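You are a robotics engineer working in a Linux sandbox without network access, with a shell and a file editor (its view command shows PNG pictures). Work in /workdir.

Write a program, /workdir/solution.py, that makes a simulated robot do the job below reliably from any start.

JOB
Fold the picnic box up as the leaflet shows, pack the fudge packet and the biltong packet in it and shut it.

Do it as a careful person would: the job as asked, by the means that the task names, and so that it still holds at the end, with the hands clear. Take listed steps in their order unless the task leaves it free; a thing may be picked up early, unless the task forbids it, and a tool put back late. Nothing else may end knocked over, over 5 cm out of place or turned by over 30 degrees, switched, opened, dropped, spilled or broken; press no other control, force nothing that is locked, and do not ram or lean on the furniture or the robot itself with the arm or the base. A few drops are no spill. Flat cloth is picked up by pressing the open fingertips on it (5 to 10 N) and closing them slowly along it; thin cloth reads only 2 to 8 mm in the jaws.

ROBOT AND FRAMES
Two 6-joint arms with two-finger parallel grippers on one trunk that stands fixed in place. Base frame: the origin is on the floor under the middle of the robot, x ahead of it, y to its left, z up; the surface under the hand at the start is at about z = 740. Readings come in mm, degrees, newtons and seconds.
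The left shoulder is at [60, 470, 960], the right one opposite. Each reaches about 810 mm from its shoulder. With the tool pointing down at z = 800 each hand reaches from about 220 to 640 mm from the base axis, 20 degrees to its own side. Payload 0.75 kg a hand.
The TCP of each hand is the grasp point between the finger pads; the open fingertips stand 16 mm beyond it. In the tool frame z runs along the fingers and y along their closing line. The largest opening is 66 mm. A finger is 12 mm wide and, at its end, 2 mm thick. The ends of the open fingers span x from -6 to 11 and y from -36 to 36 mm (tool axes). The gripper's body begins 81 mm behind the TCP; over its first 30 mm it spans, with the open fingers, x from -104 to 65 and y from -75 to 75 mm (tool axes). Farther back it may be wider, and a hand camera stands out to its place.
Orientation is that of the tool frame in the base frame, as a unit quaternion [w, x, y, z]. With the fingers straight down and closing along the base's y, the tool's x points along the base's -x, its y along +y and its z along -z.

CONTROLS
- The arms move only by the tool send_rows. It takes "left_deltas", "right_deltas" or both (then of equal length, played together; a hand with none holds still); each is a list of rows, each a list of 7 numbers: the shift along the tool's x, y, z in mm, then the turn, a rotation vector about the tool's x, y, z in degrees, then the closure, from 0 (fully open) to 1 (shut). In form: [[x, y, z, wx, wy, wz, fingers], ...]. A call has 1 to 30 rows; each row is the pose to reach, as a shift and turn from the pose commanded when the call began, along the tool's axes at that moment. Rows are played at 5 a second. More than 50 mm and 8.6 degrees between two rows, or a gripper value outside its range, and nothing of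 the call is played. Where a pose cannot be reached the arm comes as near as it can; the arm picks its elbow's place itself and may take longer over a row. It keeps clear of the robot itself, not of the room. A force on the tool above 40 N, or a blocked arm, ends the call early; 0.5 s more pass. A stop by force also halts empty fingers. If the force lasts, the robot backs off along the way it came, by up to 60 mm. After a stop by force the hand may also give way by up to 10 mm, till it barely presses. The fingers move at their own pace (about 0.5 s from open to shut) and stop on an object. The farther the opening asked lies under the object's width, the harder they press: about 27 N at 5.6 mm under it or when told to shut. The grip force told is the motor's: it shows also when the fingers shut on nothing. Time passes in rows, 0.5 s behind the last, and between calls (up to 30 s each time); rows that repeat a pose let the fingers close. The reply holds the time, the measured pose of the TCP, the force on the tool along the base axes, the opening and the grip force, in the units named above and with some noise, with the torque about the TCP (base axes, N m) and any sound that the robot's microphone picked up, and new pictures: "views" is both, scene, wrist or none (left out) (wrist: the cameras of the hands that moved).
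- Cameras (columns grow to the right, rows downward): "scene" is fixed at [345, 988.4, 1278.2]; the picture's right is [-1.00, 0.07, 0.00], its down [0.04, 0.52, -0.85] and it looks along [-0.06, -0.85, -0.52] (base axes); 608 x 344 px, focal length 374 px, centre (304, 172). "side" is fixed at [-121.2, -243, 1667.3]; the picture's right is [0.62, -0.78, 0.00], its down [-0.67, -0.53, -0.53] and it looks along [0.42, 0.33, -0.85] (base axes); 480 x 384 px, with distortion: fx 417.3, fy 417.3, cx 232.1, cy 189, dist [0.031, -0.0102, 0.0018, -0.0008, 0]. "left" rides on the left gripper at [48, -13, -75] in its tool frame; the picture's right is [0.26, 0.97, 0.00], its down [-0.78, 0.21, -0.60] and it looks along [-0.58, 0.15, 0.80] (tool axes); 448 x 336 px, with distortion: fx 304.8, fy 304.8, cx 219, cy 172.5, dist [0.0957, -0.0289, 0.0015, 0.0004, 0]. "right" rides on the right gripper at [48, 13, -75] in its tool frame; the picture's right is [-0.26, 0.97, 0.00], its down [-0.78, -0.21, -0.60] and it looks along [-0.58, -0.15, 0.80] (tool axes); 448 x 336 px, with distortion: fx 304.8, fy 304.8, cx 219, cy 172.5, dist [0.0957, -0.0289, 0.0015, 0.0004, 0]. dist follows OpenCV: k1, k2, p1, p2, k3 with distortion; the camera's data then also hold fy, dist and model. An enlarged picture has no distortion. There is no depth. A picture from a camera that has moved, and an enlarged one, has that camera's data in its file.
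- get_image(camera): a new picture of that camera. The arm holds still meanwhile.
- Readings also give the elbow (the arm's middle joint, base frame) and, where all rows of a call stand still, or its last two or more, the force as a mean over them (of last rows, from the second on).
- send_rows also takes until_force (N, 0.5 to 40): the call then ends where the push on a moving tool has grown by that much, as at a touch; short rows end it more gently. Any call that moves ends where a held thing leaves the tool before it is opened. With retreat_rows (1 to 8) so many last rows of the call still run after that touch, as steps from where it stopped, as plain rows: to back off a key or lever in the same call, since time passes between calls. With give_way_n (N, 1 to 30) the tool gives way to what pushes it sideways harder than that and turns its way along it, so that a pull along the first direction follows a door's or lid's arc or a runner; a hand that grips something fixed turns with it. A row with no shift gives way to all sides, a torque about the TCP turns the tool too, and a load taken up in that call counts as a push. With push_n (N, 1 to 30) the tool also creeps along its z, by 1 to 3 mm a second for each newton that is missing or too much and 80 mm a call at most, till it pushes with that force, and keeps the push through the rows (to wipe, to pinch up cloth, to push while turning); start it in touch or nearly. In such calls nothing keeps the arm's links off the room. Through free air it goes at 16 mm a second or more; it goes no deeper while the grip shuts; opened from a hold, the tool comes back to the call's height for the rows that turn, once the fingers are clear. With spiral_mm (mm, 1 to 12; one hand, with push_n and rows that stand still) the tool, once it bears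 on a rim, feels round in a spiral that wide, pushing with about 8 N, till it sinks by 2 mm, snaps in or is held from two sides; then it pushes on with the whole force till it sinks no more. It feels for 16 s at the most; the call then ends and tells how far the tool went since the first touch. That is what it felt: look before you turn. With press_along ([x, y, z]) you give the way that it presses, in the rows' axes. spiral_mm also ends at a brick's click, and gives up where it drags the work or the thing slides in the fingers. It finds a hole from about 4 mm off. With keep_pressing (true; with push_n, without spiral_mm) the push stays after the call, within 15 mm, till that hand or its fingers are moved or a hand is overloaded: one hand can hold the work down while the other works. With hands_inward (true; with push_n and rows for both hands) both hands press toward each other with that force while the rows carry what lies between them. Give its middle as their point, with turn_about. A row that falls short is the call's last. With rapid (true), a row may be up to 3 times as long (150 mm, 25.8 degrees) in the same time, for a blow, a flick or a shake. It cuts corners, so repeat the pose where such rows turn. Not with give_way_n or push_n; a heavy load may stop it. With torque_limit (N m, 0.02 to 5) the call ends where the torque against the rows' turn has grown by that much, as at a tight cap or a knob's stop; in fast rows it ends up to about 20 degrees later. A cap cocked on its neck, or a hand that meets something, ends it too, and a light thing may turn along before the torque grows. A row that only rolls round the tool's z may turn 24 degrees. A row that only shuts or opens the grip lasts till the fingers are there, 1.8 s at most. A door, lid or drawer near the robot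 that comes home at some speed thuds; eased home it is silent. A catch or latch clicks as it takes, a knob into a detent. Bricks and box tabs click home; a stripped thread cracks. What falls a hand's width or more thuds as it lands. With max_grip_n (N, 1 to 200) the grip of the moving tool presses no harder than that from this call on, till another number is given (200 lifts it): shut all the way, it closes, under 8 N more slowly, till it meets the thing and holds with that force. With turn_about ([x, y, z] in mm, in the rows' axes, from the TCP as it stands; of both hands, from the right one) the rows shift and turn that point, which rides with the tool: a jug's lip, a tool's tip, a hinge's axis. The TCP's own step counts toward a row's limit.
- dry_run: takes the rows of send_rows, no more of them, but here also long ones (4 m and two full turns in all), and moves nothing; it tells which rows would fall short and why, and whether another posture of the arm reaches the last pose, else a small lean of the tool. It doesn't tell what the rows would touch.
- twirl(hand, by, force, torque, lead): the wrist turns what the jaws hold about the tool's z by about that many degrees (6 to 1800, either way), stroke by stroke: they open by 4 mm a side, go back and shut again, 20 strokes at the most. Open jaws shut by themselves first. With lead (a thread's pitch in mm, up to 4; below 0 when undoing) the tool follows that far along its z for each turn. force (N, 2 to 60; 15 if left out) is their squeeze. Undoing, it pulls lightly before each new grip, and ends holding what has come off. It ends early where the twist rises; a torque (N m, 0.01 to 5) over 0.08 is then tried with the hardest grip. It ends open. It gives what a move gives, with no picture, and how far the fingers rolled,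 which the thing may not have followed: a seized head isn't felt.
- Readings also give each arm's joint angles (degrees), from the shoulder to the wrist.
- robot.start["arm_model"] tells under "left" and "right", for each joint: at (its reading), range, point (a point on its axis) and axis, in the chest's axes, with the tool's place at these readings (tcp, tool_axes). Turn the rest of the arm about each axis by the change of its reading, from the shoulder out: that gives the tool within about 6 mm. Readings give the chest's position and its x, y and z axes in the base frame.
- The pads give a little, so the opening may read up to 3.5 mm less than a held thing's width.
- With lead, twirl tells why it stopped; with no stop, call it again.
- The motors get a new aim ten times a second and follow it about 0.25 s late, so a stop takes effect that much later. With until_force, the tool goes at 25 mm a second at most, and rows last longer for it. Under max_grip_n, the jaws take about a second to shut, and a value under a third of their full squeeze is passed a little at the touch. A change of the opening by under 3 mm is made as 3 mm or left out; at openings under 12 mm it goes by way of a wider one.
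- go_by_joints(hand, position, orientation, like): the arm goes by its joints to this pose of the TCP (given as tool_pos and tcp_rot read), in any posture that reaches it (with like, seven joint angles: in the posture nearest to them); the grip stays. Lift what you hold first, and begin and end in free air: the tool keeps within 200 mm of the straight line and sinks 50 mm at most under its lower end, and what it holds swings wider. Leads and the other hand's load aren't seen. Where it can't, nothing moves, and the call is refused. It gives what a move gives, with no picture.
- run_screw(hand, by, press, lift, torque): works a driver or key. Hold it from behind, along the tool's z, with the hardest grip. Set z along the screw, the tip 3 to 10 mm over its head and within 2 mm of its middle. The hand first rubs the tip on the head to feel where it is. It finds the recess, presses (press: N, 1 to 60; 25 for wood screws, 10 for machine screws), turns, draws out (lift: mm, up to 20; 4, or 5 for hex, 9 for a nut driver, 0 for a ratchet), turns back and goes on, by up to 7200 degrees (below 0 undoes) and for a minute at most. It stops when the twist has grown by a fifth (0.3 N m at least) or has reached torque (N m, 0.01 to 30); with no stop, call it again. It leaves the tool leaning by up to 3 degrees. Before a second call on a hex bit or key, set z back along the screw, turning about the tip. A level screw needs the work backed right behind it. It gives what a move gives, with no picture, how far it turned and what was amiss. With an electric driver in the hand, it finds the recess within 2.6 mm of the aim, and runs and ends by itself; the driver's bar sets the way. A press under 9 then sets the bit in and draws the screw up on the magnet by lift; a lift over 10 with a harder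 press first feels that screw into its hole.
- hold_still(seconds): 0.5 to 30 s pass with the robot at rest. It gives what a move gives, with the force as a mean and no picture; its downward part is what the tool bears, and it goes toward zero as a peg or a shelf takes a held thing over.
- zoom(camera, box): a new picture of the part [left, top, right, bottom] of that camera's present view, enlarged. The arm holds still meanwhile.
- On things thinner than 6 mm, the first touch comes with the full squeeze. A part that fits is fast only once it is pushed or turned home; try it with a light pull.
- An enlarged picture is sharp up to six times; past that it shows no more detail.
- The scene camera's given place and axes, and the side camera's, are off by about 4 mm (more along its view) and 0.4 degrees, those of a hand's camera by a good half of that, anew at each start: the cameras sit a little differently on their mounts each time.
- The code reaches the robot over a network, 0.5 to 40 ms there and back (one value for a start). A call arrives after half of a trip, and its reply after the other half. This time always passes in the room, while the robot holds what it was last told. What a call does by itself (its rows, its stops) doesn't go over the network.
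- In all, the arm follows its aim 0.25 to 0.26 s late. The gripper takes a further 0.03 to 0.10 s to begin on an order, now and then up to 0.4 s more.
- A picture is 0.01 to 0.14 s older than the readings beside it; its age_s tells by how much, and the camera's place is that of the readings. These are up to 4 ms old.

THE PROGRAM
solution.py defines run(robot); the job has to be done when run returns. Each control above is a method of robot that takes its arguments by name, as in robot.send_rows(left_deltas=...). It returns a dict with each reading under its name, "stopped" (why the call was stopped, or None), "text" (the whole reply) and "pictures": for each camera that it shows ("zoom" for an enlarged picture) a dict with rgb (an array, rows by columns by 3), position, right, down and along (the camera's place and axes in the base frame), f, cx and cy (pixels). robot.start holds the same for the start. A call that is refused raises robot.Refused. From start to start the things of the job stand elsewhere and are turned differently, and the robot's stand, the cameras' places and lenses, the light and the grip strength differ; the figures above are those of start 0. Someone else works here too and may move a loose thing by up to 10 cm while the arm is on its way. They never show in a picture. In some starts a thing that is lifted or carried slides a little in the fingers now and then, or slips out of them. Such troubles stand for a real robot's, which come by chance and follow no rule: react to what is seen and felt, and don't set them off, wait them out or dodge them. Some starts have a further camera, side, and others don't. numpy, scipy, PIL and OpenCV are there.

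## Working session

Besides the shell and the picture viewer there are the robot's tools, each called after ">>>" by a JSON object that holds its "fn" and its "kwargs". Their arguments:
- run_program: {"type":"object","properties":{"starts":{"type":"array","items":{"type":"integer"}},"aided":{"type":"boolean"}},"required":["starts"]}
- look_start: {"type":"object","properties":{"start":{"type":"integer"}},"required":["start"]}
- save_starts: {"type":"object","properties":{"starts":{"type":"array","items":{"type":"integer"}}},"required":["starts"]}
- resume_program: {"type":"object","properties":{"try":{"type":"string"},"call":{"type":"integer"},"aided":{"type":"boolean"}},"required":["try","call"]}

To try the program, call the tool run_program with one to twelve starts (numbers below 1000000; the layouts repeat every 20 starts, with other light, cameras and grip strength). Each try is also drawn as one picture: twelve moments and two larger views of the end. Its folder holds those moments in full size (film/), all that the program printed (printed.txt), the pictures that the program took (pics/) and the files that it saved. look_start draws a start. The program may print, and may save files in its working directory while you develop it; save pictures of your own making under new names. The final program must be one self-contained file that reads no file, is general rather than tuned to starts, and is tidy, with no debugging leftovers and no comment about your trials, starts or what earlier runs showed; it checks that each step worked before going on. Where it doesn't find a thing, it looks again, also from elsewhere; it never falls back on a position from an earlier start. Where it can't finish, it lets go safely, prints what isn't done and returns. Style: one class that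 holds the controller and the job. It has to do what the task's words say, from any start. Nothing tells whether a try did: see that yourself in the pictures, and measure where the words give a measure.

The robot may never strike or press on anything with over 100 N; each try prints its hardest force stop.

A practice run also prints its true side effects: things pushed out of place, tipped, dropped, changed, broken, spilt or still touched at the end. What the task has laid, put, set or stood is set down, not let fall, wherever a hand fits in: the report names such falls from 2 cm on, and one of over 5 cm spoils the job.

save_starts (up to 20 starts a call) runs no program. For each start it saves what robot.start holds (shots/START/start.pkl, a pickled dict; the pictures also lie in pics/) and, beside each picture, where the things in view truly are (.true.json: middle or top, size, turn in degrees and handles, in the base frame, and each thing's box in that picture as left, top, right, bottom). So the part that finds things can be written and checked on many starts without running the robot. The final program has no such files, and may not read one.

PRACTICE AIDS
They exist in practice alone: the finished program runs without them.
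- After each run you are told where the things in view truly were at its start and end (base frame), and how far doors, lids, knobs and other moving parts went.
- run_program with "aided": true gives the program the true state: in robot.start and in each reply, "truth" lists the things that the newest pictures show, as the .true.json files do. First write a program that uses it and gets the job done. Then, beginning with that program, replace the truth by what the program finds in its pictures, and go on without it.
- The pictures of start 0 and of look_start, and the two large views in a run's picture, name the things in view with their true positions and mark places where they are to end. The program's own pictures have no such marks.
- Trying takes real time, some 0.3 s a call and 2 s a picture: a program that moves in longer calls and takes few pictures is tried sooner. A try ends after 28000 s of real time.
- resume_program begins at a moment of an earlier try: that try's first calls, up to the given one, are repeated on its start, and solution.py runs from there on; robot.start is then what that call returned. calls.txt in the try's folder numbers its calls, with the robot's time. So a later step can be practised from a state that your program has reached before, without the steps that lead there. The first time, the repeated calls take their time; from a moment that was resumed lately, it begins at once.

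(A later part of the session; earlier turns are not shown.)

```bash
cd /workdir; dev/br $(cd runs; ls -d 057*) | grep -v "^ *$\|END" | sed 's/; the commanded pose.*//' | cut -c1-260
```

```text
057_start1: ctwa@8 
   ![38] STOP stopped in row 2 (right hand): the held thing left the tool
   ![39] TROUBLE stopped in row 2 (right hand): the held thing left the tool
    btbir@69 s rtfs@92 ''ftns@119 s s ''ftfs@155 s ftffe@191 s ftfbe@221 s ftnfe@253 s ftnbe@283 s ctwa@302 rtfwote@304 s .'
   ![367] STOP stopped in row 3 (right hand): the held thing left the tool
   ![369] STOP stopped in row 4 (right hand): the held thing left the tool
    ftbwatf@384 'ctwa@411 ftfw@413 s ''ftnw@450 s .''ltlott@490 ptbp@490 s ptfp@528 stl@552 
057_start12: ctwa@8 btbir@27 rtfs@34 ''ftns@61 ''ftfs@84 ftffe@103 s ftfbe@134 ftnfe@152 ftnbe@168 ctwa@185 rtfwote@187 s .'
   ![253] STOP stopped in row 4 (right hand): the held thing left the tool
    ftbwatf@268 'ctwa@296 ftfw@298 s ''ftnw@340 s ''ltlott@378 ptbp@378 s ptfp@411 
   ![428] STOP stopped in row 6 (right hand): the held thing left the tool
   ![429] TROUBLE stopped in row 6 (right hand): the held thing left the tool
   ![451] TROUBLE the fudge packet is not between the fingers
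    stl@477 
057_start13: ctwa@8 btbir@31 s rtfs@53 ''ftns@77 s ..''ftfs@146 ftffe@165 s ftfbe@197 ftnfe@214 ftnbe@233 ctwa@250 rtfwote@252 s .'
   ![314] STOP stopped in row 3 (right hand): the held thing left the tool
   ![316] STOP stopped in row 4 (right hand): the held thing left the tool
    ftbwatf@332 ..
   ![351] TROUBLE the lid slips off the finger
   ![371] TROUBLE the flap is not between the fingers
   ![389] TROUBLE the flap is not between the fingers
   ![406] TROUBLE the flap is not between the fingers
   ![423] TROUBLE the flap is not between the fingers
   ![430] GAVE UP the flap is not between the fingers
057_start14: ctwa@8 btbir@10 s rtfs@33 ''ftns@55 s ''ftfs@93 s ftffe@123 s ftfbe@155 ftnfe@172 ftnbe@191 ctwa@208 rtfwote@210 s ....
   ![285] STOP stopped in row 3 (right hand): the held thing left the tool
   ![286] STOP stopped in row 1 (right hand): the held thing left the tool
   ![288] STOP stopped in row 4 (right hand): the held thing left the tool
    ftbwatf@304 'ctwa@333 ftfw@335 s ''ftnw@375 s ''ltlott@412 ptbp@412 s ptfp@441 stl@463 
057_start15: ctwa@8 btbir@27 s rtfs@48 ''ftns@75 s ''ftfs@112 s ftffe@142 ftfbe@161 s ftnfe@190 ftnbe@204 ctwa@220 rtfwote@222 s .'
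   ![288] STOP stopped in row 4 (right hand): the held thing left the tool
    ftbwatf@304 'ctwa@333 ftfw@335 s ''ftnw@375 s ''ltlott@411 ptbp@411 s ptfp@443 stl@468 
057_start18: ctwa@8 btbir@59 s rtfs@80 .''ftns@108 s .''ftfs@150 s ftffe@183 s ftfbe@215 ftnfe@233 ftnbe@253 ctwa@271 rtfwote@273 s ....
   ![351] STOP stopped in row 3 (right hand): the held thing left the tool
   ![353] STOP stopped in row 4 (right hand): the held thing left the tool
    ftbwatf@369 'ctwa@398 ftfw@400 s .''ftnw@444 s .''ltlott@486 ptbp@486 s ptfp@527 stl@548 
057_start19: ctwa@8 btbir@50 s s rtfs@89 ''ftns@115 s ''ftfs@154 ftffe@172 s ftfbe@205 ftnfe@223 ftnbe@242 ctwa@257 rtfwote@259 s ...'ftbwatf@344 'ctwa@371 ftfw@373 s ''ftnw@411 s s ''ltlott@447 ptbp@447 s ptfp@479 stl@501 
057_start2: ctwa@8 
   ![22] STOP stopped in row 10 (right hand): the held thing left the tool
   ![23] TROUBLE stopped in row 10 (right hand): the held thing left the tool
    btbir@70 s rtfs@99 ''ftns@123 s .''ftfs@167 ftffe@186 s ftfbe@221 ftnfe@239 ftnbe@256 ctwa@274 rtfwote@276 s .'
   ![337] STOP stopped in row 3 (right hand): the held thing left the tool
   ![339] STOP stopped in row 4 (right hand): the held thing left the tool
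    ftbwatf@355 ..
   ![371] TROUBLE the lid slips off the finger
    'ctwa@405 ftfw@407 s .''ftnw@447 s ....
   ![487] TROUBLE the near wing slips off the finger
    ....
   ![523] TROUBLE the near wing slips off the finger
    ....
   ![556] TROUBLE the near wing slips off the finger
    ....
   ![591] TROUBLE the near wing slips off the finger
    ....
   ![625] TROUBLE the near wing slips off the finger
   ![636] GAVE UP the near wing slips off the finger
057_start3: ctwa@8 btbir@48 s rtfs@71 ''ftns@98 s ''ftfs@139 s ftffe@173 s ftfbe@206 ftnfe@220 ftnbe@236 ctwa@254 rtfwote@256 s ..'
   ![327] STOP stopped in row 4 (right hand): the held thing left the tool
    ftbwatf@357 'ctwa@384 ftfw@386 s ''ftnw@422 s .''ltlott@458 ptbp@458 s ptfp@493 stl@512 
057_start5: ctwa@8 btbir@49 s s rtfs@92 ''ftns@116 s ''ftfs@156 s ftffe@188 s s ftfbe@228 ftnfe@246 ftnbe@266 ctwa@285 rtfwote@287 s .'
   ![354] STOP stopped in row 4 (right hand): the held thing left the tool
   ![358] STOP stopped in row 1 (right hand): the held thing left the tool
    ftbwatf@370 .
   ![387] STOP stopped in row 7 (right hand): the force on the tool passed its limit at 40 N (the readings are from after the stop)
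   ![388] TROUBLE stopped in row 7 (right hand): the force on the tool passed its limit at 40 N (the readings are from after the stop)
   ![409] TROUBLE the flap is not between the fingers
   ![425] TROUBLE the flap is not between the fingers
   ![445] TROUBLE the flap is not between the fingers
    ctwa@476 ftfw@478 s ''ftnw@518 s .''ltlott@559 ptbp@559 s ptfp@600 stl@625 
057_start7: ctwa@8 btbir@47 s rtfs@70 ''ftns@95 s ''ftfs@136 ftffe@157 s ftfbe@189 ftnfe@204 ftnbe@222 ctwa@242 rtfwote@244 s ...'
   ![317] STOP stopped in row 4 (right hand): the held thing left the tool
   ![320] STOP stopped in row 1 (right hand): the held thing left the tool
    ftbwatf@333 ..
   ![351] TROUBLE the lid slips off the finger
   ![373] TROUBLE the flap is not between the fingers
   ![390] TROUBLE the flap is not between the fingers
   ![406] TROUBLE the flap is not between the fingers
    ctwa@435 ftfw@437 s ''ftnw@480 s ''ltlott@519 ptbp@519 s ptfp@554 stl@576 
057_start8: ctwa@8 btbir@10 s rtfs@31 ''ftns@58 s ''ftfs@100 s ftffe@135 s ftfbe@172 ftnfe@190 s ftnbe@222 s ctwa@240 rtfwote@242 s ....
   ![320] STOP stopped in row 3 (right hand): the held thing left the tool
   ![322] STOP stopped in row 4 (right hand): the held thing left the tool
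   ![323] STOP stopped in row 1 (right hand): the held thing left the tool
   ![327] STOP stopped in row 1 (right hand): the held thing left the tool
    ftbwatf@346 'ctwa@373 ftfw@375 s ''ftnw@416 s .''ltlott@456 ptbp@456 s ptfp@490 stl@515 
```

```bash
cd /workdir; ls; wc -l src/*; cat src/p6.py
```

```text
__pycache__
dev
keep
pics
runs
shots
solution.py
src
start0
  160 src/p1.py
   98 src/p2.py
  167 src/p3.py
  279 src/p4.py
  176 src/p5.py
  435 src/p6.py
  218 src/p7.py
 1533 total
    # ---- Moving the box ----

    def clearance(self, box, poses):
        """How many mm these hand poses, and the box itself, have to spare with the box at this place.

        A pose is an arm, a fingertip's place in the box frame, the tool's lean, roll and turn, the opening and the finger.
        """
        panels = self.panels(box, self.folds)
        corners = np.vstack(panels)
        spare = [(self.leaflet_x + LEAFLET_LEAN * (corners[:, 2] - TABLE) - corners[:, 0]).min(), panels[0][:, 0].min() - self.edge_x + 10]
        for arm, place, angles, gap, finger in poses:
            point = self.at(*place, box)
            spare += [self.room_at(arm, point, self.tool(*angles, box), finger, gap)] + [point[0] - self.edge_x - 8] * (place[2] < 4)
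        return min(spare)

    def best_place(self, lowest, poses):
        """The place of the box, with a y of at least this, that leaves the most room for these poses."""
        def merit(box):
            return min(self.clearance(box, poses), 15) - 0.2 * abs(box[2]) - 0.015 * norm(box[:2] - self.box[:2])

        best = max((vec(x, y, 2) for x in range(270, 460, 20) for y in np.arange(lowest, HIGHEST_Y - 30, 20)), key=merit)
        for step in vec((10, 10, 3), (5, 5, 2), (3, 3, 2), (2, 2, 1)):
            places = [best + step * signs for signs in product((-1, 0, 1), repeat=3)]
            best = max((box for box in places if lowest <= box[1] <= HIGHEST_Y - 10 and abs(box[2]) < 10), key=merit)
        return best

    def station(self, lowest, poses, watch):
        """See that the box lies square, not beyond this y, and so that the hands have room for these poses."""
        for attempt in range(4):
            spare = self.clearance(self.box, poses)
            placed = lowest - 6 - 2 * attempt < self.box[1] < HIGHEST_Y and abs(self.box[2]) < 12
            if placed and spare >= 5:
                return
            goal = self.best_place(lowest, poses)
            self.note("station", self.box, spare, goal, self.clearance(goal, poses))  # dbg
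            if placed and spare >= self.clearance(goal, poses) - 2.5 - attempt:
                return
            (self.slide if self.locked() else self.drag)(goal)
            self.look(watch)
        raise RuntimeError("the box is not where the hands have room")

    def drag(self, goal):
        """Press two fingertips on the blank and draw it over the table."""
        grips, down = [], -12 * UP
        for arm, places in zip(self.arms, ((125, 200), (-125, -175) if self.folds["front wall"] < 3 else (-50,))):
            options = [(arm, (u, v, CARD), (-arm.side * lean, 0, 0), 0, 0) for u in (0, 40, -40) for v in places for lean in (20, 32, 44)]
            grips.append(max(options, key=lambda grip: min(6, *(self.room_at(arm, self.at(*grip[1], box), self.tool(*grip[2], (0, 0, 0)))
                                                                for box in (self.box, goal)))))
        self.hop(*[(arm, self.at(*place) + 11 * UP, self.tool(*angles, (0, 0, 0)), 0, 0) for arm, place, angles, _, _ in grips])
        self.play(*[(arm, self.line(arm, [to(self.at(*place)), to(force=down)], mm=5)) for arm, place, *_ in grips])
        tips = lambda: np.array([(*self.tip_pose(arm, 0, self.read_joints(arm))[0][:2], TABLE + CARD) for arm in self.arms])
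        start, shift = tips() - self.at(0, 0, 0), goal - self.box
        count = math.ceil(max(norm(shift[:2]), 3 * abs(shift[2])) / 15) + 1
        way = np.array([start @ rz(shift[2] * s).T + self.at(0, 0, 0, self.box + shift * s) for s in np.linspace(0, 1, count + 1)])
        pulls = (way[1] - way[0]) * 2.2 / max(np.linalg.norm(way[1] - way[0], axis=1).max(), 1)
        for step, aims in enumerate([*way[1:], *way[[-1] * 4]], 1):
            self.play(*[(arm, self.line(arm, [to(aim, force=down + pull)], mm=8)) for arm, aim, pull in zip(self.arms, aims, pulls)])
            misses, between = aims - tips(), aims - aims.mean(0)
            misses -= between * (misses * between).sum() / (between * between).sum()
            self.note("drag", misses[:, :2].ravel(), pulls[:, :2].ravel(), *[vec(*self.reading[arm.name + "_force"]) for arm in self.arms])  # dbg
            if step >= count and np.linalg.norm(misses, axis=1).max() < 1.8:
                break
            pulls += np.clip(0.25 * misses, -2.5, 2.5)
        self.note("dragged", np.linalg.norm(way[-1] - tips(), axis=1))  # dbg
        self.play(*[(arm, self.line(arm, [to(tip, force=down), to(force=NONE), to(tip + 12 * UP)], newtons=6)) for arm, tip in zip(self.arms, tips())])
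        self.box = goal

    def slide(self, goal):
        """Take the finished tray by its front wall and slide it over the table."""
        arm = self.right
        self.hop((arm, self.at(0, -88, 26), self.tool(), 36, 0))
        self.play((arm, self.still(arm, 6, 0)), max_grip_n=14)
        self.check_grip(arm, 6, 14, "the front wall")
        self.move(arm, to(self.at(0, -88, 26, goal), self.tool(box=goal)), mm=12)
        self.settle(arm)
        self.box = goal
        self.play((arm, self.still(arm, 2, 33)))
        self.play((arm, self.still(arm)), max_grip_n=200)

    def check_grip(self, arm, low, high, thing):
        if not low < self.reading[arm.name + "_finger_gap"] < high or self.reading[arm.name + "_grasp_force"] < 1.5:
            raise RuntimeError(f"{thing} is not between the fingers")

    def hold(self, arm, place, angles, force):
        """Press the box on the table with shut fingers."""
        self.hop((arm, self.at(*place) + 11 * UP, self.tool(*angles), 0, 0))
        self.move(arm, to(self.at(*place)), to(force=force), mm=5)

    # ---- Folding ----

    def stroke(self, arm, finger, arc, outward, length, rest, top, push):
        """Push a fingertip against a panel's edge and carry the edge up to an angle. Tells whether it kept it."""
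        edge = arc(rest, length)
        under = min(edge[2] - TABLE, 9)
        height = edge[2] - TABLE - under
        start, on_table = arc(0, length + 6) + height * UP, UP * (height < 0.5)
        self.move(arm, to(start + 3 * UP), to(start, force=-3 * on_table), finger=finger, mm=5)
        self.move(arm, to(edge - under * UP, force=-push / 2 * outward - 2 * on_table), to(force=-push * outward - 2 * on_table),
                  to(force=-push * outward), finger=finger, mm=3, newtons=3)
        self.note("engaged", arm, finger)  # dbg
        self.move(arm, *[to(arc(angle, length) - under * UP, force=-np.clip(400 / length / sin(angle), 4, push) * outward)
                         for angle in np.linspace(rest + 3, top, int((top - rest) / 6) + 1)], finger=finger)
        self.note("stroke", arm, finger, rest, top, push)  # dbg
        return self.reading[arm.name + "_grasp_force"] > 0.7

    def prise(self, arm, finger, arc, outward, length, rest, pushes):
        """Bend a flat panel up so that its edge stays off the table. Tells whether that was felt to work."""
        for push in pushes:
            kept = self.stroke(arm, finger, arc, outward, length, rest, 40, push)
            self.move(arm, to(arc(24, length), force=-2 * outward), to(arc(12, length + 4), force=NONE), to(arc(0, length + 7) + 10 * UP),
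                      finger=finger, mm=8, newtons=3)
            self.note("released")  # dbg
            if kept:
                return True
        return False

    def fold_over(self, name, arm, k, crease, length, rotation, gap, top):
        """Raise a side or a wing, k toward u, and bend it to an angle from which it springs back upright."""
        outward, finger, rest = self.way(k, 0), -k * arm.side, self.folds[name]
        self.expected[name] = rest if rest > 50 else 0
        arc = self.arc(*crease, outward)
        pressing = lambda angle: UP * cos(angle) - outward * sin(angle)
        if rest > 50:
            self.hop((arm, arc(rest - 20, length - 10) + 4 * outward, rotation, 42, finger))
        else:
            self.hop((arm, arc(0, length + 6) + 9 * UP, rotation, gap, finger))
            if rest < 12 and not self.prise(arm, finger, arc, outward, length, 0, (12, 12, 14, 10) if "side" in name else (10, 11, 12, 8)):
                raise RuntimeError(f"the {name} slips off the finger")
            self.stroke(arm, finger, arc, outward, length, max(rest, 12), 60, 5)
        aims = [to(arc(angle, length - 10), gap=opening, force=-4 * outward) for angle, opening in ((72, 50), (85, 42), (100, 34), (112, 26))
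                if angle > rest - 15]
        forces = (4.5, 5, 6, 8, 11, 14, 16) if "side" in name else (3.5, 4, 4.5, 5, 5.5, 6, 7)
        aims += [to(arc(angle, length - 10), gap=18, force=force * pressing(angle))
                 for angle, force in zip((122, 133, 139, 145, 150, 155, 160), forces) if angle <= top]
        ears = {key: -40 for key, panel in PANELS.items() if panel[0] == name and top > 155}
        self.expected |= {name: 79 if top < 155 else 91 if ears else 95, **ears}
        self.move(arm, *aims, finger=finger, newtons=2)
        force = norm(arm.force)
        for _ in range(4):
            high = self.tip_pose(arm, finger, self.read_joints(arm))[0][2] - arc(top, length - 10)[2]
            self.note("high", high, force)  # dbg
            if high < (3 if ears else 2) or top < 155:
                break
            force += 3 if "side" in name else 1.5
            self.move(arm, to(arc(top, length - 10), force=force * pressing(top)), finger=finger, newtons=1.6)
        if high < -6:
            self.expected |= dict.fromkeys([name, *ears], 0)
        elif high < 5 and top > 155:
            self.creased.add(name)
        self.call("hold_still", seconds=4)
        self.note("over", arm, finger)  # dbg
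        self.move(arm, *[to(arc(angle, length - 10), gap=opening, force=force * pressing(angle))
                         for angle, opening, force in ((145, 20, 5), (135, 22, 3), (120, 26, 1), (105, 34, 0), (92, 42, 0), (80, 44, 0))], finger=finger)
        if "side" in name:
            self.move(arm, *[to(self.at(u * k, crease[1], z)) for u, z in ((88, 44), (80, 48), (80, 85))], finger=-finger, mm=9)

    def side_poses(self, k):
        """The holding hand's pose, and the outermost ones of the working hand."""
        worker, holder = self.arms[::k]
        v, angles = (50, (0, 4, 90)) if k > 0 else (-60, (0, -2.5, -94))
        first = ((145.7 * k, v, 0), angles, 58 if k > 0 else 63) if self.folds[f"{FAR_NEAR[k]} side"] <= 50 else ((112 * k, v, 38), angles, 42)
        return [(holder, (-25 * k, v / 10, CARD), (37 * k, 0, 90 * holder.side), 0, 0), (worker, *first, -1), (worker, (88 * k, v, 44), angles, 44, 1)]

    def fold_side(self, k, top):
        name, poses = f"{FAR_NEAR[k]} side", self.side_poses(k)
        self.station(TRAY_Y, poses, WATCH_TRAY)
        (holder, place, leaning, _, _), (worker, (_, v, _), angles, gap, _), _ = poses
        self.hold(holder, place, leaning, self.way(6 * k, 0, -22))
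        self.fold_over(name, worker, k, (86.5 * k, v), 53.2, self.tool(*angles), gap, top)
        self.rise(worker)

    def fold_ear(self, k, end):
        """Sweep an ear inward with one finger, bend it on with the other and pinch it flat against its side."""
        name = f"{FAR_NEAR[k]} {'back' if end > 0 else 'front'} ear"
        worker, holder = self.arms[::end]
        lean, outer = -end * (32 if (k, end) == (1, -1) else 20), -k * end
        u = np.clip(103 - 33 * math.tan(math.radians(min(self.folds[name], 0))), 114, 137)
        held, first = (holder, (0, -20 * end, CARD), (32 * end, 0, 0), 0, 0), (lean, 5 if k > 0 else -1, 90 * end)
        self.station(TRAY_Y, [held, (worker, (u * k, 120 * end, 31), first, 60, outer), (worker, (85 * k, 54 * end, 24), (lean, 0, 90 * end), 0, 0)],
                     WATCH_TRAY)
        self.expected = {name: self.folds[name], f"{FAR_NEAR[k]} side": 90}
        self.hold(*held[:3], -18 * UP)
        at = lambda u, v, z: self.at(u * k, v * end, z)
        self.hop((worker, at(u, 120, 62), self.tool(*first), 60, outer))
        self.move(worker, to(at(u, 120, 31)), finger=outer, mm=12)
        rows = self.line(worker, [to(at(106, 123, 25), gap=45), to(at(88, 126, 16)), to(at(75, 122, 15)), to(at(64, 113, 16)),
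                                  to(at(57, 100, 18), self.tool(lean, 0, 90 * end)), to(at(55, 84, 22)), *[to(gap=gap) for gap in (34, 23, 13, 13)]], outer, 9)
        self.play((worker, rows))
        self.move(worker, *[to(at(u, v, 24), gap=gap) for u, v, gap in (
            (45, 92, 13), (48, 100, 13), (50, 104, 26), (51, 105, 40), (52, 105, 54), (52, 105, 66), (52, 103, 66), (51, 97, 66),
            (49, 88, 66), (48, 78, 66), (48, 66, 66), (50, 54, 66))], finger=-outer)
        self.play((worker, self.line(worker, [to(at(85, 54, 24), gap=gap) for gap in (53, 40, 26, 17, 10, 0, 0, 0, 0, 0)])),
                  (holder, self.line(holder, [to(force=-7 * UP)])))
        if 5 < self.reading[worker.name + "_finger_gap"] < 14:
            self.creased.add(name)
            self.expected[name] = 98
        self.note("pinched", worker, 0)  # dbg
        self.move(worker, *[to(at(88, 54, z), gap=gap) for gap, z in ((14, 24), (22, 24), (30, 28), (38, 34), (44, 44), (44, 58), (44, 74), (44, 90))],
                  finger=outer)

    def fold_front(self):
        """Take the front wall one step further: off the table, up, or over the ears until its tabs click."""
        arm, outward = self.right, self.way(0, -1)
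        held = (self.left, (0, 40, CARD), (-35, 0, 0), 0, 0)
        if self.folds["front wall"] < 20:
            self.station(TRAY_Y, [held, (arm, (0, -211, 0), (15, 0, 0), 50, -1), (arm, (0, -92, 15), (-12, 0, 0), 30, -1)], WATCH_FRONT)
        outward = self.way(0, -1)
        arc, wall = self.arc(0, -91.5, outward), self.folds["front wall"]
        rest = wall + (self.folds["wall top"] + self.folds["inner wall"]) / 2
        self.hold(*held[:3], self.way(0, -3 * (wall < 20), -18))
        if wall < 20 and rest < 3:
            self.expected = {"front wall": 5}
            self.hop((arm, arc(0, 119) + 9 * UP, self.tool(15), 50, -1))
            self.prise(arm, -1, arc, outward, 111, 0, (10, 11, 9, 11))
        elif wall < 20:
            self.expected = {"front wall": 30, "wall top": 2, "inner wall": 1}
            edge = arc(rest, 111)[2] - TABLE
            under, low = 112.5 - 0.5 * edge, UP * np.clip(0.3 * edge, 2, 6)
            self.hop((arm, arc(0, 121) + 9 * UP, self.tool(28), 50, -1))
            self.move(arm, to(arc(0, 121) + low + UP), to(arc(0, under) + low, force=-2.5 * outward), finger=-1, mm=6)
            self.move(arm, *[to(arc(angle, radius), self.tool(lean), force=-2 * outward) for angle, radius, lean in (
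                (8, under - 4, 30), (18, under - 8, 35), (30, 92, 40), (45, 88, 45), (60, 86, 45), (72, 86, 45))], finger=-1, mm=14)
            self.note("scooped", arm, -1)  # dbg
            self.move(arm, to(arc(50, 95), force=NONE), to(arc(30, 110)), to(arc(20, 142)), finger=-1, mm=20)
        else:
            self.expected = {name: self.folds[name] for name in ("front wall", "wall top", "inner wall")}
            self.roll_front(arc, outward, wall)

    def roll_front(self, arc, outward, wall):
        """One finger keeps the front wall upright while the other bends its top over and the inner wall down."""
        arm, inside = self.right, lambda v, z: self.at(0, v - 91.5, z + CARD / 2)
        under = lambda angle: arc(angle, 111) - (outward * cos(59) + UP * sin(59)) * 28 if angle < 59 else arc(angle, 83 + (angle - 59) * 0.3)
        if self.folds["wall top"] + self.folds["inner wall"] < 30:
            self.hop((arm, arc(0, 142) + UP * (under(wall)[2] - TABLE), self.tool(45), 0, 1))
            self.move(arm, to(under(wall) + 10 * outward), to(under(wall), force=-2 * outward), finger=1, mm=10)
            self.move(arm, *[to(under(angle), gap=np.clip((angle - 45) * 1.4, 0, 50)) for angle in np.linspace(wall + 5, 88, 9)], finger=1)
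            first = 0
        else:
            self.hop((arm, arc(wall - 25, 40) + 40 * outward, self.tool(45), WIDEST, -1))
            self.move(arm, to(arc(wall - 10, 40), force=-2 * outward), to(inside(-2, 42)), finger=-1, mm=8)
            first = 4
        self.note("up", arm, 1)  # dbg
        self.expected = {"front wall": 32, "wall top": 30, "inner wall": 30}
        spans = ((-32, 58, 3, 93, 3, 0), (-26, 56, 10, 93, 4, 1), (-20, 52, 18, 90, 3, 1), (-14, 47, 26, 85, 2, 1), (-11, 42, 33, 79, 1, 1),
                 (-9, 36, 39, 71, 1, 2), (-7, 30, 43, 62, 1, 2), (-6, 25, 45, 54, 1, 3), (-5, 21, 45, 46, 1, 4), (-4, 18, 43, 37, 1, 4),
                 (-3, 16, 39, 29, 1, 3), (-2, 15, 34, 23, 2, 2), (-2, 15, 29, 18, 3, 1), (-2, 15, 25, 15.5, 3, 0))
        for part in (spans[first:5], spans[5:8], spans[8:11], spans[11:]):
            part = [(-2 if first else v, *others) for v, *others in part]
            self.move(arm, *[to(inside(v, z), self.tool(atan2(far_z - z, far_v - v)), min(WIDEST, math.hypot(far_v - v, far_z - z)), -push * outward - press * UP)
                             for v, z, far_v, far_z, push, press in part], finger=-1)
            self.note("roll", arm, -1)  # dbg
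        for _ in range(4):
            if not self.clicked:
                self.seat_tabs(inside, outward)
        if self.clicked:
            self.folds, self.expected = self.folds | LOCKED, {}
        self.play((arm, self.still(arm, 2, 26 if self.clicked else 44)))
        self.rise(arm)

    def seat_tabs(self, inside, outward):
        """Pinch the inner wall low down against the front wall, letting it rise over the floor, and press its tabs into their slots."""
        arm, z = self.right, 15
        self.move(arm, *[to(inside(v, z), self.tool(lean), gap, -2 * outward) for v, lean, gap in ((-5.9, -6, 28.6), (-9.8, -12, 32.2))], finger=-1)
        for _ in range(2):
            high = self.tip_error(arm, 1)[2] + z - 15
            self.note("seat", arm, 1, high)  # dbg
            if high > 2.5:
                z -= min(high - 1, 6)
                self.move(arm, to(inside(-9.8, z)), finger=-1)
        self.move(arm, *[to(inside(-9.8 + 9.8 * share, z + (15 - z) * share), self.tool(12 * share - 12), gap, lift * UP - 2 * outward) for share, gap, lift in (
            (0, 22, 2), (0.1, 18, 3), (0.25, 14, 4), (0.4, 11, 4), (0.6, 7.5, 4), (0.8, 7.5, 4), (1, 7.5, 4), (1, 7.5, 4))], finger=-1)
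        self.note("pinch", arm, -1)  # dbg
        if self.reading["right_finger_gap"] < 13:
            self.expected = {"front wall": 85, "wall top": 78, "inner wall": 95}
            for press in (12, 20):
                if not self.clicked:
                    self.move(arm, to(inside(3.4, 13), self.tool(), force=-2 * outward - press * UP))
                    self.note("pressed", arm, 0, press, self.clicked)  # dbg
        self.move(arm, to(force=-2 * outward), to(gap=24), newtons=8)

    def locked(self):
        return self.clicked and self.folds["front wall"] > 80

    def lid_edge_height(self):
        return self.panels(self.box, self.folds)[-1][:, 2].min() - TABLE

    def grip_flap(self):
        """Take the lid by its flap: from above if that stands up, else by getting a finger under it. Tells the flap's angle."""
        arm, outward, arc = self.left, self.way(0, 1), self.arc(0, 144.7, self.way(0, 1))
        wall, lid, flap = (self.folds[name] for name in ("back wall", "lid", "flap"))
        if flap > 30:
            point, rotation = self.flap_pose(wall, lid, flap)[:2]
            self.hop((arm, point - 45 * rotation[:, 2], rotation, 36, 0))
            self.move(arm, to(point), mm=10)
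            self.play((arm, self.still(arm, 4, 0)))
        else:
            rest = 1.24 * wall + lid + 0.2 * flap
            self.hop((arm, arc(0, 225) + 9 * UP, self.tool(-15), 50, 1))
            if rest < 2:
                if not self.prise(arm, 1, arc, outward, 216.8, 0, (5, 6)):
                    raise RuntimeError("the lid slips off the finger")
                rest = 5
            self.move(arm, to(arc(0, 229) + 3 * UP, self.tool(-28)), to(arc(0, 217 - 98 * sin(min(rest, 12))) + 2 * UP, force=-1.5 * outward),
                      finger=1, mm=8)
            self.move(arm, *[to(arc(angle, radius), self.tool(lean), force=NONE) for angle, radius, lean in (
                (8, 208, -35), (14, 204, -42), (24, 198, -48), (36, 190, -52)) if angle > min(rest, 30)], finger=1, mm=14)
            self.move(arm, *[to(arc(36, 190), gap=gap) for gap in (38, 26, 14, 4, 0, 0, 0)], finger=1)
        self.note("flap gripped", arm, 0)  # dbg
        self.check_grip(arm, 1, 8, "the flap")
        return flap if flap > 30 else 0

    def flap_pose(self, wall, lid, flap, pull=0):
        """The waypoint at which the fingers, holding the flap, set these three folds."""
        slope = wall + lid + flap
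        return to(self.on_lid(wall, lid, 173.4) + 16 * self.way(0, cos(slope), sin(slope)), self.tool(slope - 90),
                  force=pull * self.way(0, cos(wall + lid), sin(wall + lid)))

    def take_flap(self):
        """Press the floor on the table with one hand and take the flap with the other. Tells the flap's angle."""
        held = (self.right, (0, 58, CARD), (33, 0, 0), 0, 0)
        self.station(WING_Y, [held, (self.left, (0, 370, 0), (-15, 0, 0), 50, 1)], WATCH_LID)
        self.expected = {"back wall": 11, "lid": 10, "flap": 65}
        self.hold(*held[:3], -18 * UP)
        return self.grip_flap()

    def leave_flap(self):
        self.check_grip(self.left, 1, 10, "the flap")
        self.move(self.left, self.flap_pose(25, 10, 66))
        self.play((self.left, self.still(self.left, 2, 33)))
        point, rotation = self.tip_pose(self.left)
        self.move(self.left, to(point - 55 * rotation[:, 2]))

    def fold_back(self):
        """Stand the back wall up by pulling at the flap, and on the way down bend the flap in."""
        arm, pose, flap = self.left, self.flap_pose, self.take_flap()
        self.move(arm, *[pose(wall, lid, share * flap, pull) for wall, lid, share, pull in (
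            (0, 37, 0.8, 0), (10, 32, 0.6, 4), (25, 22, 0.4, 5), (45, 10, 0.2, 4), (70, 4, 0, 3), (90, 0, 0, 2))], mm=22)
        self.call("hold_still", seconds=1)
        self.note("back up", arm, 0)  # dbg
        self.move(arm, pose(60, 5, 35), pose(35, 8, 75), pose(12, 5, 105), pose(8, 4, 130))
        self.call("hold_still", seconds=2)
        self.note("flap", arm, 0)  # dbg
        self.move(arm, pose(20, 6, 95))
        self.leave_flap()
        self.creased.add("back wall")

    def lift_lid(self):
        """Bend the lid up by its flap, so that a finger fits under it afterwards."""
        flap = self.take_flap()
        self.move(self.left, *[self.flap_pose(wall, lid, min(flap, 116 - wall - lid)) for wall, lid in ((5, 15), (15, 25), (30, 26), (42, 24))])
        self.call("hold_still", seconds=1)
        self.note("lid lifted", self.left, 0)  # dbg
        self.leave_flap()

    def fold_wing(self, k):
        """One hand presses the lid flat while the other folds a wing."""
        name, (angles, gap) = f"{FAR_NEAR[k]} wing", ((0, 4, 90), 50) if k > 0 else ((0, -2.5, 90), 62)
        self.station(WING_Y, [(self.right, (0, 205, CARD), (37, 0, -90), 0, 0), (self.left, (132.7 * k, 245, 0), angles, gap, -k)], WATCH_LID)
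        wall, lid = self.folds["back wall"], self.folds["lid"]
        self.expected = {"back wall": 10, "lid": 7}
        self.hop((self.right, self.on_lid(wall, lid, 60, -22), self.tool(37, 0, -90), 0, 0))
        self.move(self.right, *[to(self.on_lid(wall * s, lid * s, 60, -CARD / 2)) for s in np.linspace(1, 0, 6)], to(force=self.way(4 * k, 0, -22)), mm=12)
        self.fold_over(name, self.left, k, (82.2 * k, 245), 44.5, self.tool(*angles), gap, 164)
        self.rise(self.left)

    def raise_lid(self):
        """Swing the lid up and over until it stands ajar, while the other hand backs the front wall."""
        arm, wall, lid = self.left, self.folds["back wall"], self.folds["lid"]
        self.hop((self.right, self.at(0, -108, 30), self.tool(45), 0, 0))
        self.move(self.right, to(self.at(0, -95, 30)), mm=6)
        edge = self.on_lid(wall, lid, 173.4, CARD / 2)
        path = [(max(angle, wall), max(bend, lid), along, lean) for angle, bend, along, lean in (
            (28, 12, 150, -60), (45, 10, 130, -70), (62, 12, 95, -70), (76, 14, 60, -66), (84, 16, 46, -62)) if angle > min(wall, 80)]
        if wall + lid < 40:
            drop = min(45, edge[2] - TABLE - 3)
            self.hop((arm, edge + self.way(0, 30, -drop), self.tool(-42), 0, 0))
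            self.move(arm, to(edge + self.way(0, -0.42 * drop, -drop)), mm=10)
            path.insert(0, (wall, lid, 169 - 0.42 * drop, -48))
        else:
            point = self.on_lid(wall, lid, path[0][2], 4)
            self.hop((arm, point + self.way(0, 30 + max(0, (edge - point) @ self.way(0, 1))), self.tool(path[0][3]), 0, 0))
            self.move(arm, to(point), mm=12)
        self.folds |= {"back wall": 80, "lid": 20}
        self.expected = {"back wall": 20, "lid": 20, "flap": 65}
        self.move(arm, *[to(self.on_lid(angle, bend, along, 2.5), self.tool(lean)) for angle, bend, along, lean in path], mm=20)
        self.note("lid up", arm, 0)  # dbg
        self.move(arm, *[to(self.on_lid(angle, np.clip(lid, bend, 62), 44, 2), self.tool(lean), gap, self.way(0, -push))
                         for angle, bend, gap, lean, push in (
            (86, 18, 14, -60, 1), (88, 20, 28, -60, 1), (89, 23, 42, -60, 1.5), (90, 26, 54, -60, 1.5), (90, 30, 63, -59, 2),
            (91, 35, 63, -59, 2), (91, 40, 63, -59, 2), (91, 45, 63, -59, 2), (91, 50, 62, -56, 2), (91, 55, 62, -53, 2),
            (91, 59, 61, -51, 2), (91, 62, 61, -49, 2), (91, 62, 61, -49, 0))], finger=-1)
        self.note("ajar", arm, -1)  # dbg

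    def tuck_flap(self):
        """One finger lowers the lid while the other bends the flap back and leads it in behind the front wall."""
        arm = self.right
        lid = lambda angle, along=132: self.on_lid(90, angle, along, CARD / 2)
        flap = lambda angle, bend, along: (self.on_lid(90, angle, 173.4) + along * self.way(0, -sin(angle + bend), cos(angle + bend))
                                           + CARD / 2 * self.way(0, cos(angle + bend), sin(angle + bend)))

        def span(pairs, force=NONE):
            aims = [(back, (back - front) @ self.way(0, 1), (back - front)[2]) for back, front in pairs]
            self.move(arm, *[to(back, self.tool(atan2(up, ahead)), min(WIDEST, math.hypot(up, ahead)), force) for back, ahead, up in aims], finger=1)

        self.move(arm, to(self.at(0, -135, 34)), to(self.at(0, -145, 110), self.tool(30)))
        self.move(arm, to(self.at(0, -58, 190), self.tool(5), WIDEST), to(lid(44, 142), self.tool(-5)), finger=1)
        span([(lid(angle, 142), flap(angle, 40, 31)) for angle in (48, 52, 55, 58, 60, 61, 61)])
        self.note("on lid", arm, 1)  # dbg
        self.move(self.left, to(force=self.way(0, -2)))
        span([(lid(first, along), flap(second, bend, reach)) for first, along, second, bend, reach in (
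            (61, 142, 61, 48, 31), (61, 142, 61.5, 58, 31), (61, 141, 62, 68, 31), (61, 140, 62.5, 78, 31), (61.5, 138, 63, 88, 31),
            (62, 136, 64, 98, 32), (62.5, 134, 65, 107, 33), (63, 132, 66, 115, 34), (64, 132, 67, 123, 35), (65, 132, 68, 127, 35))])
        self.note("flap bent", arm, 1)  # dbg
        span([(lid(angle), self.at(0, v, z)) for angle, v, z in ((68, -60, 79), (72, -62, 72), (75, -64, 66), (77, -66, 63), (79, -69, 62), (81, -73, 61))])
        self.note("flap in", arm, 1)  # dbg
        self.move(self.left, to(force=NONE))
        span([(lid(angle), self.at(0, v, z)) for angle, v, z in ((82, -80, 63), (83, -88, 64), (84, -96, 64), (86, -103, 63), (88, -104, 60))])
        span([(lid(90), lid(90, 196))] * 3, -3 * UP)
        self.note("lid pressed", arm, 1)  # dbg
        if self.tip_error(arm, 1)[2] < 4:
            self.creased.add("lid")

    def shut(self):
        return "lid" in self.creased and self.folds["back wall"] + self.folds["lid"] > 174

    def shut_lid(self):
        self.creased.discard("lid")
        self.look(WATCH_BOX)
        self.station(PACKING_Y, [(self.right, (0, -95, 30), (45, 0, 0), 0, 0), (self.left, (0, 340, 20), (-42, 0, 0), 0, 0)], WATCH_BOX)
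        self.raise_lid()
        self.tuck_flap()
        self.expected = {"back wall": 89, "lid": 91, "flap": 88}
        point = self.tip_pose(self.left)[0]
        self.move(self.left, to(point + self.way(0, 40, 40)), to(point + self.way(0, 80, 120)))
```

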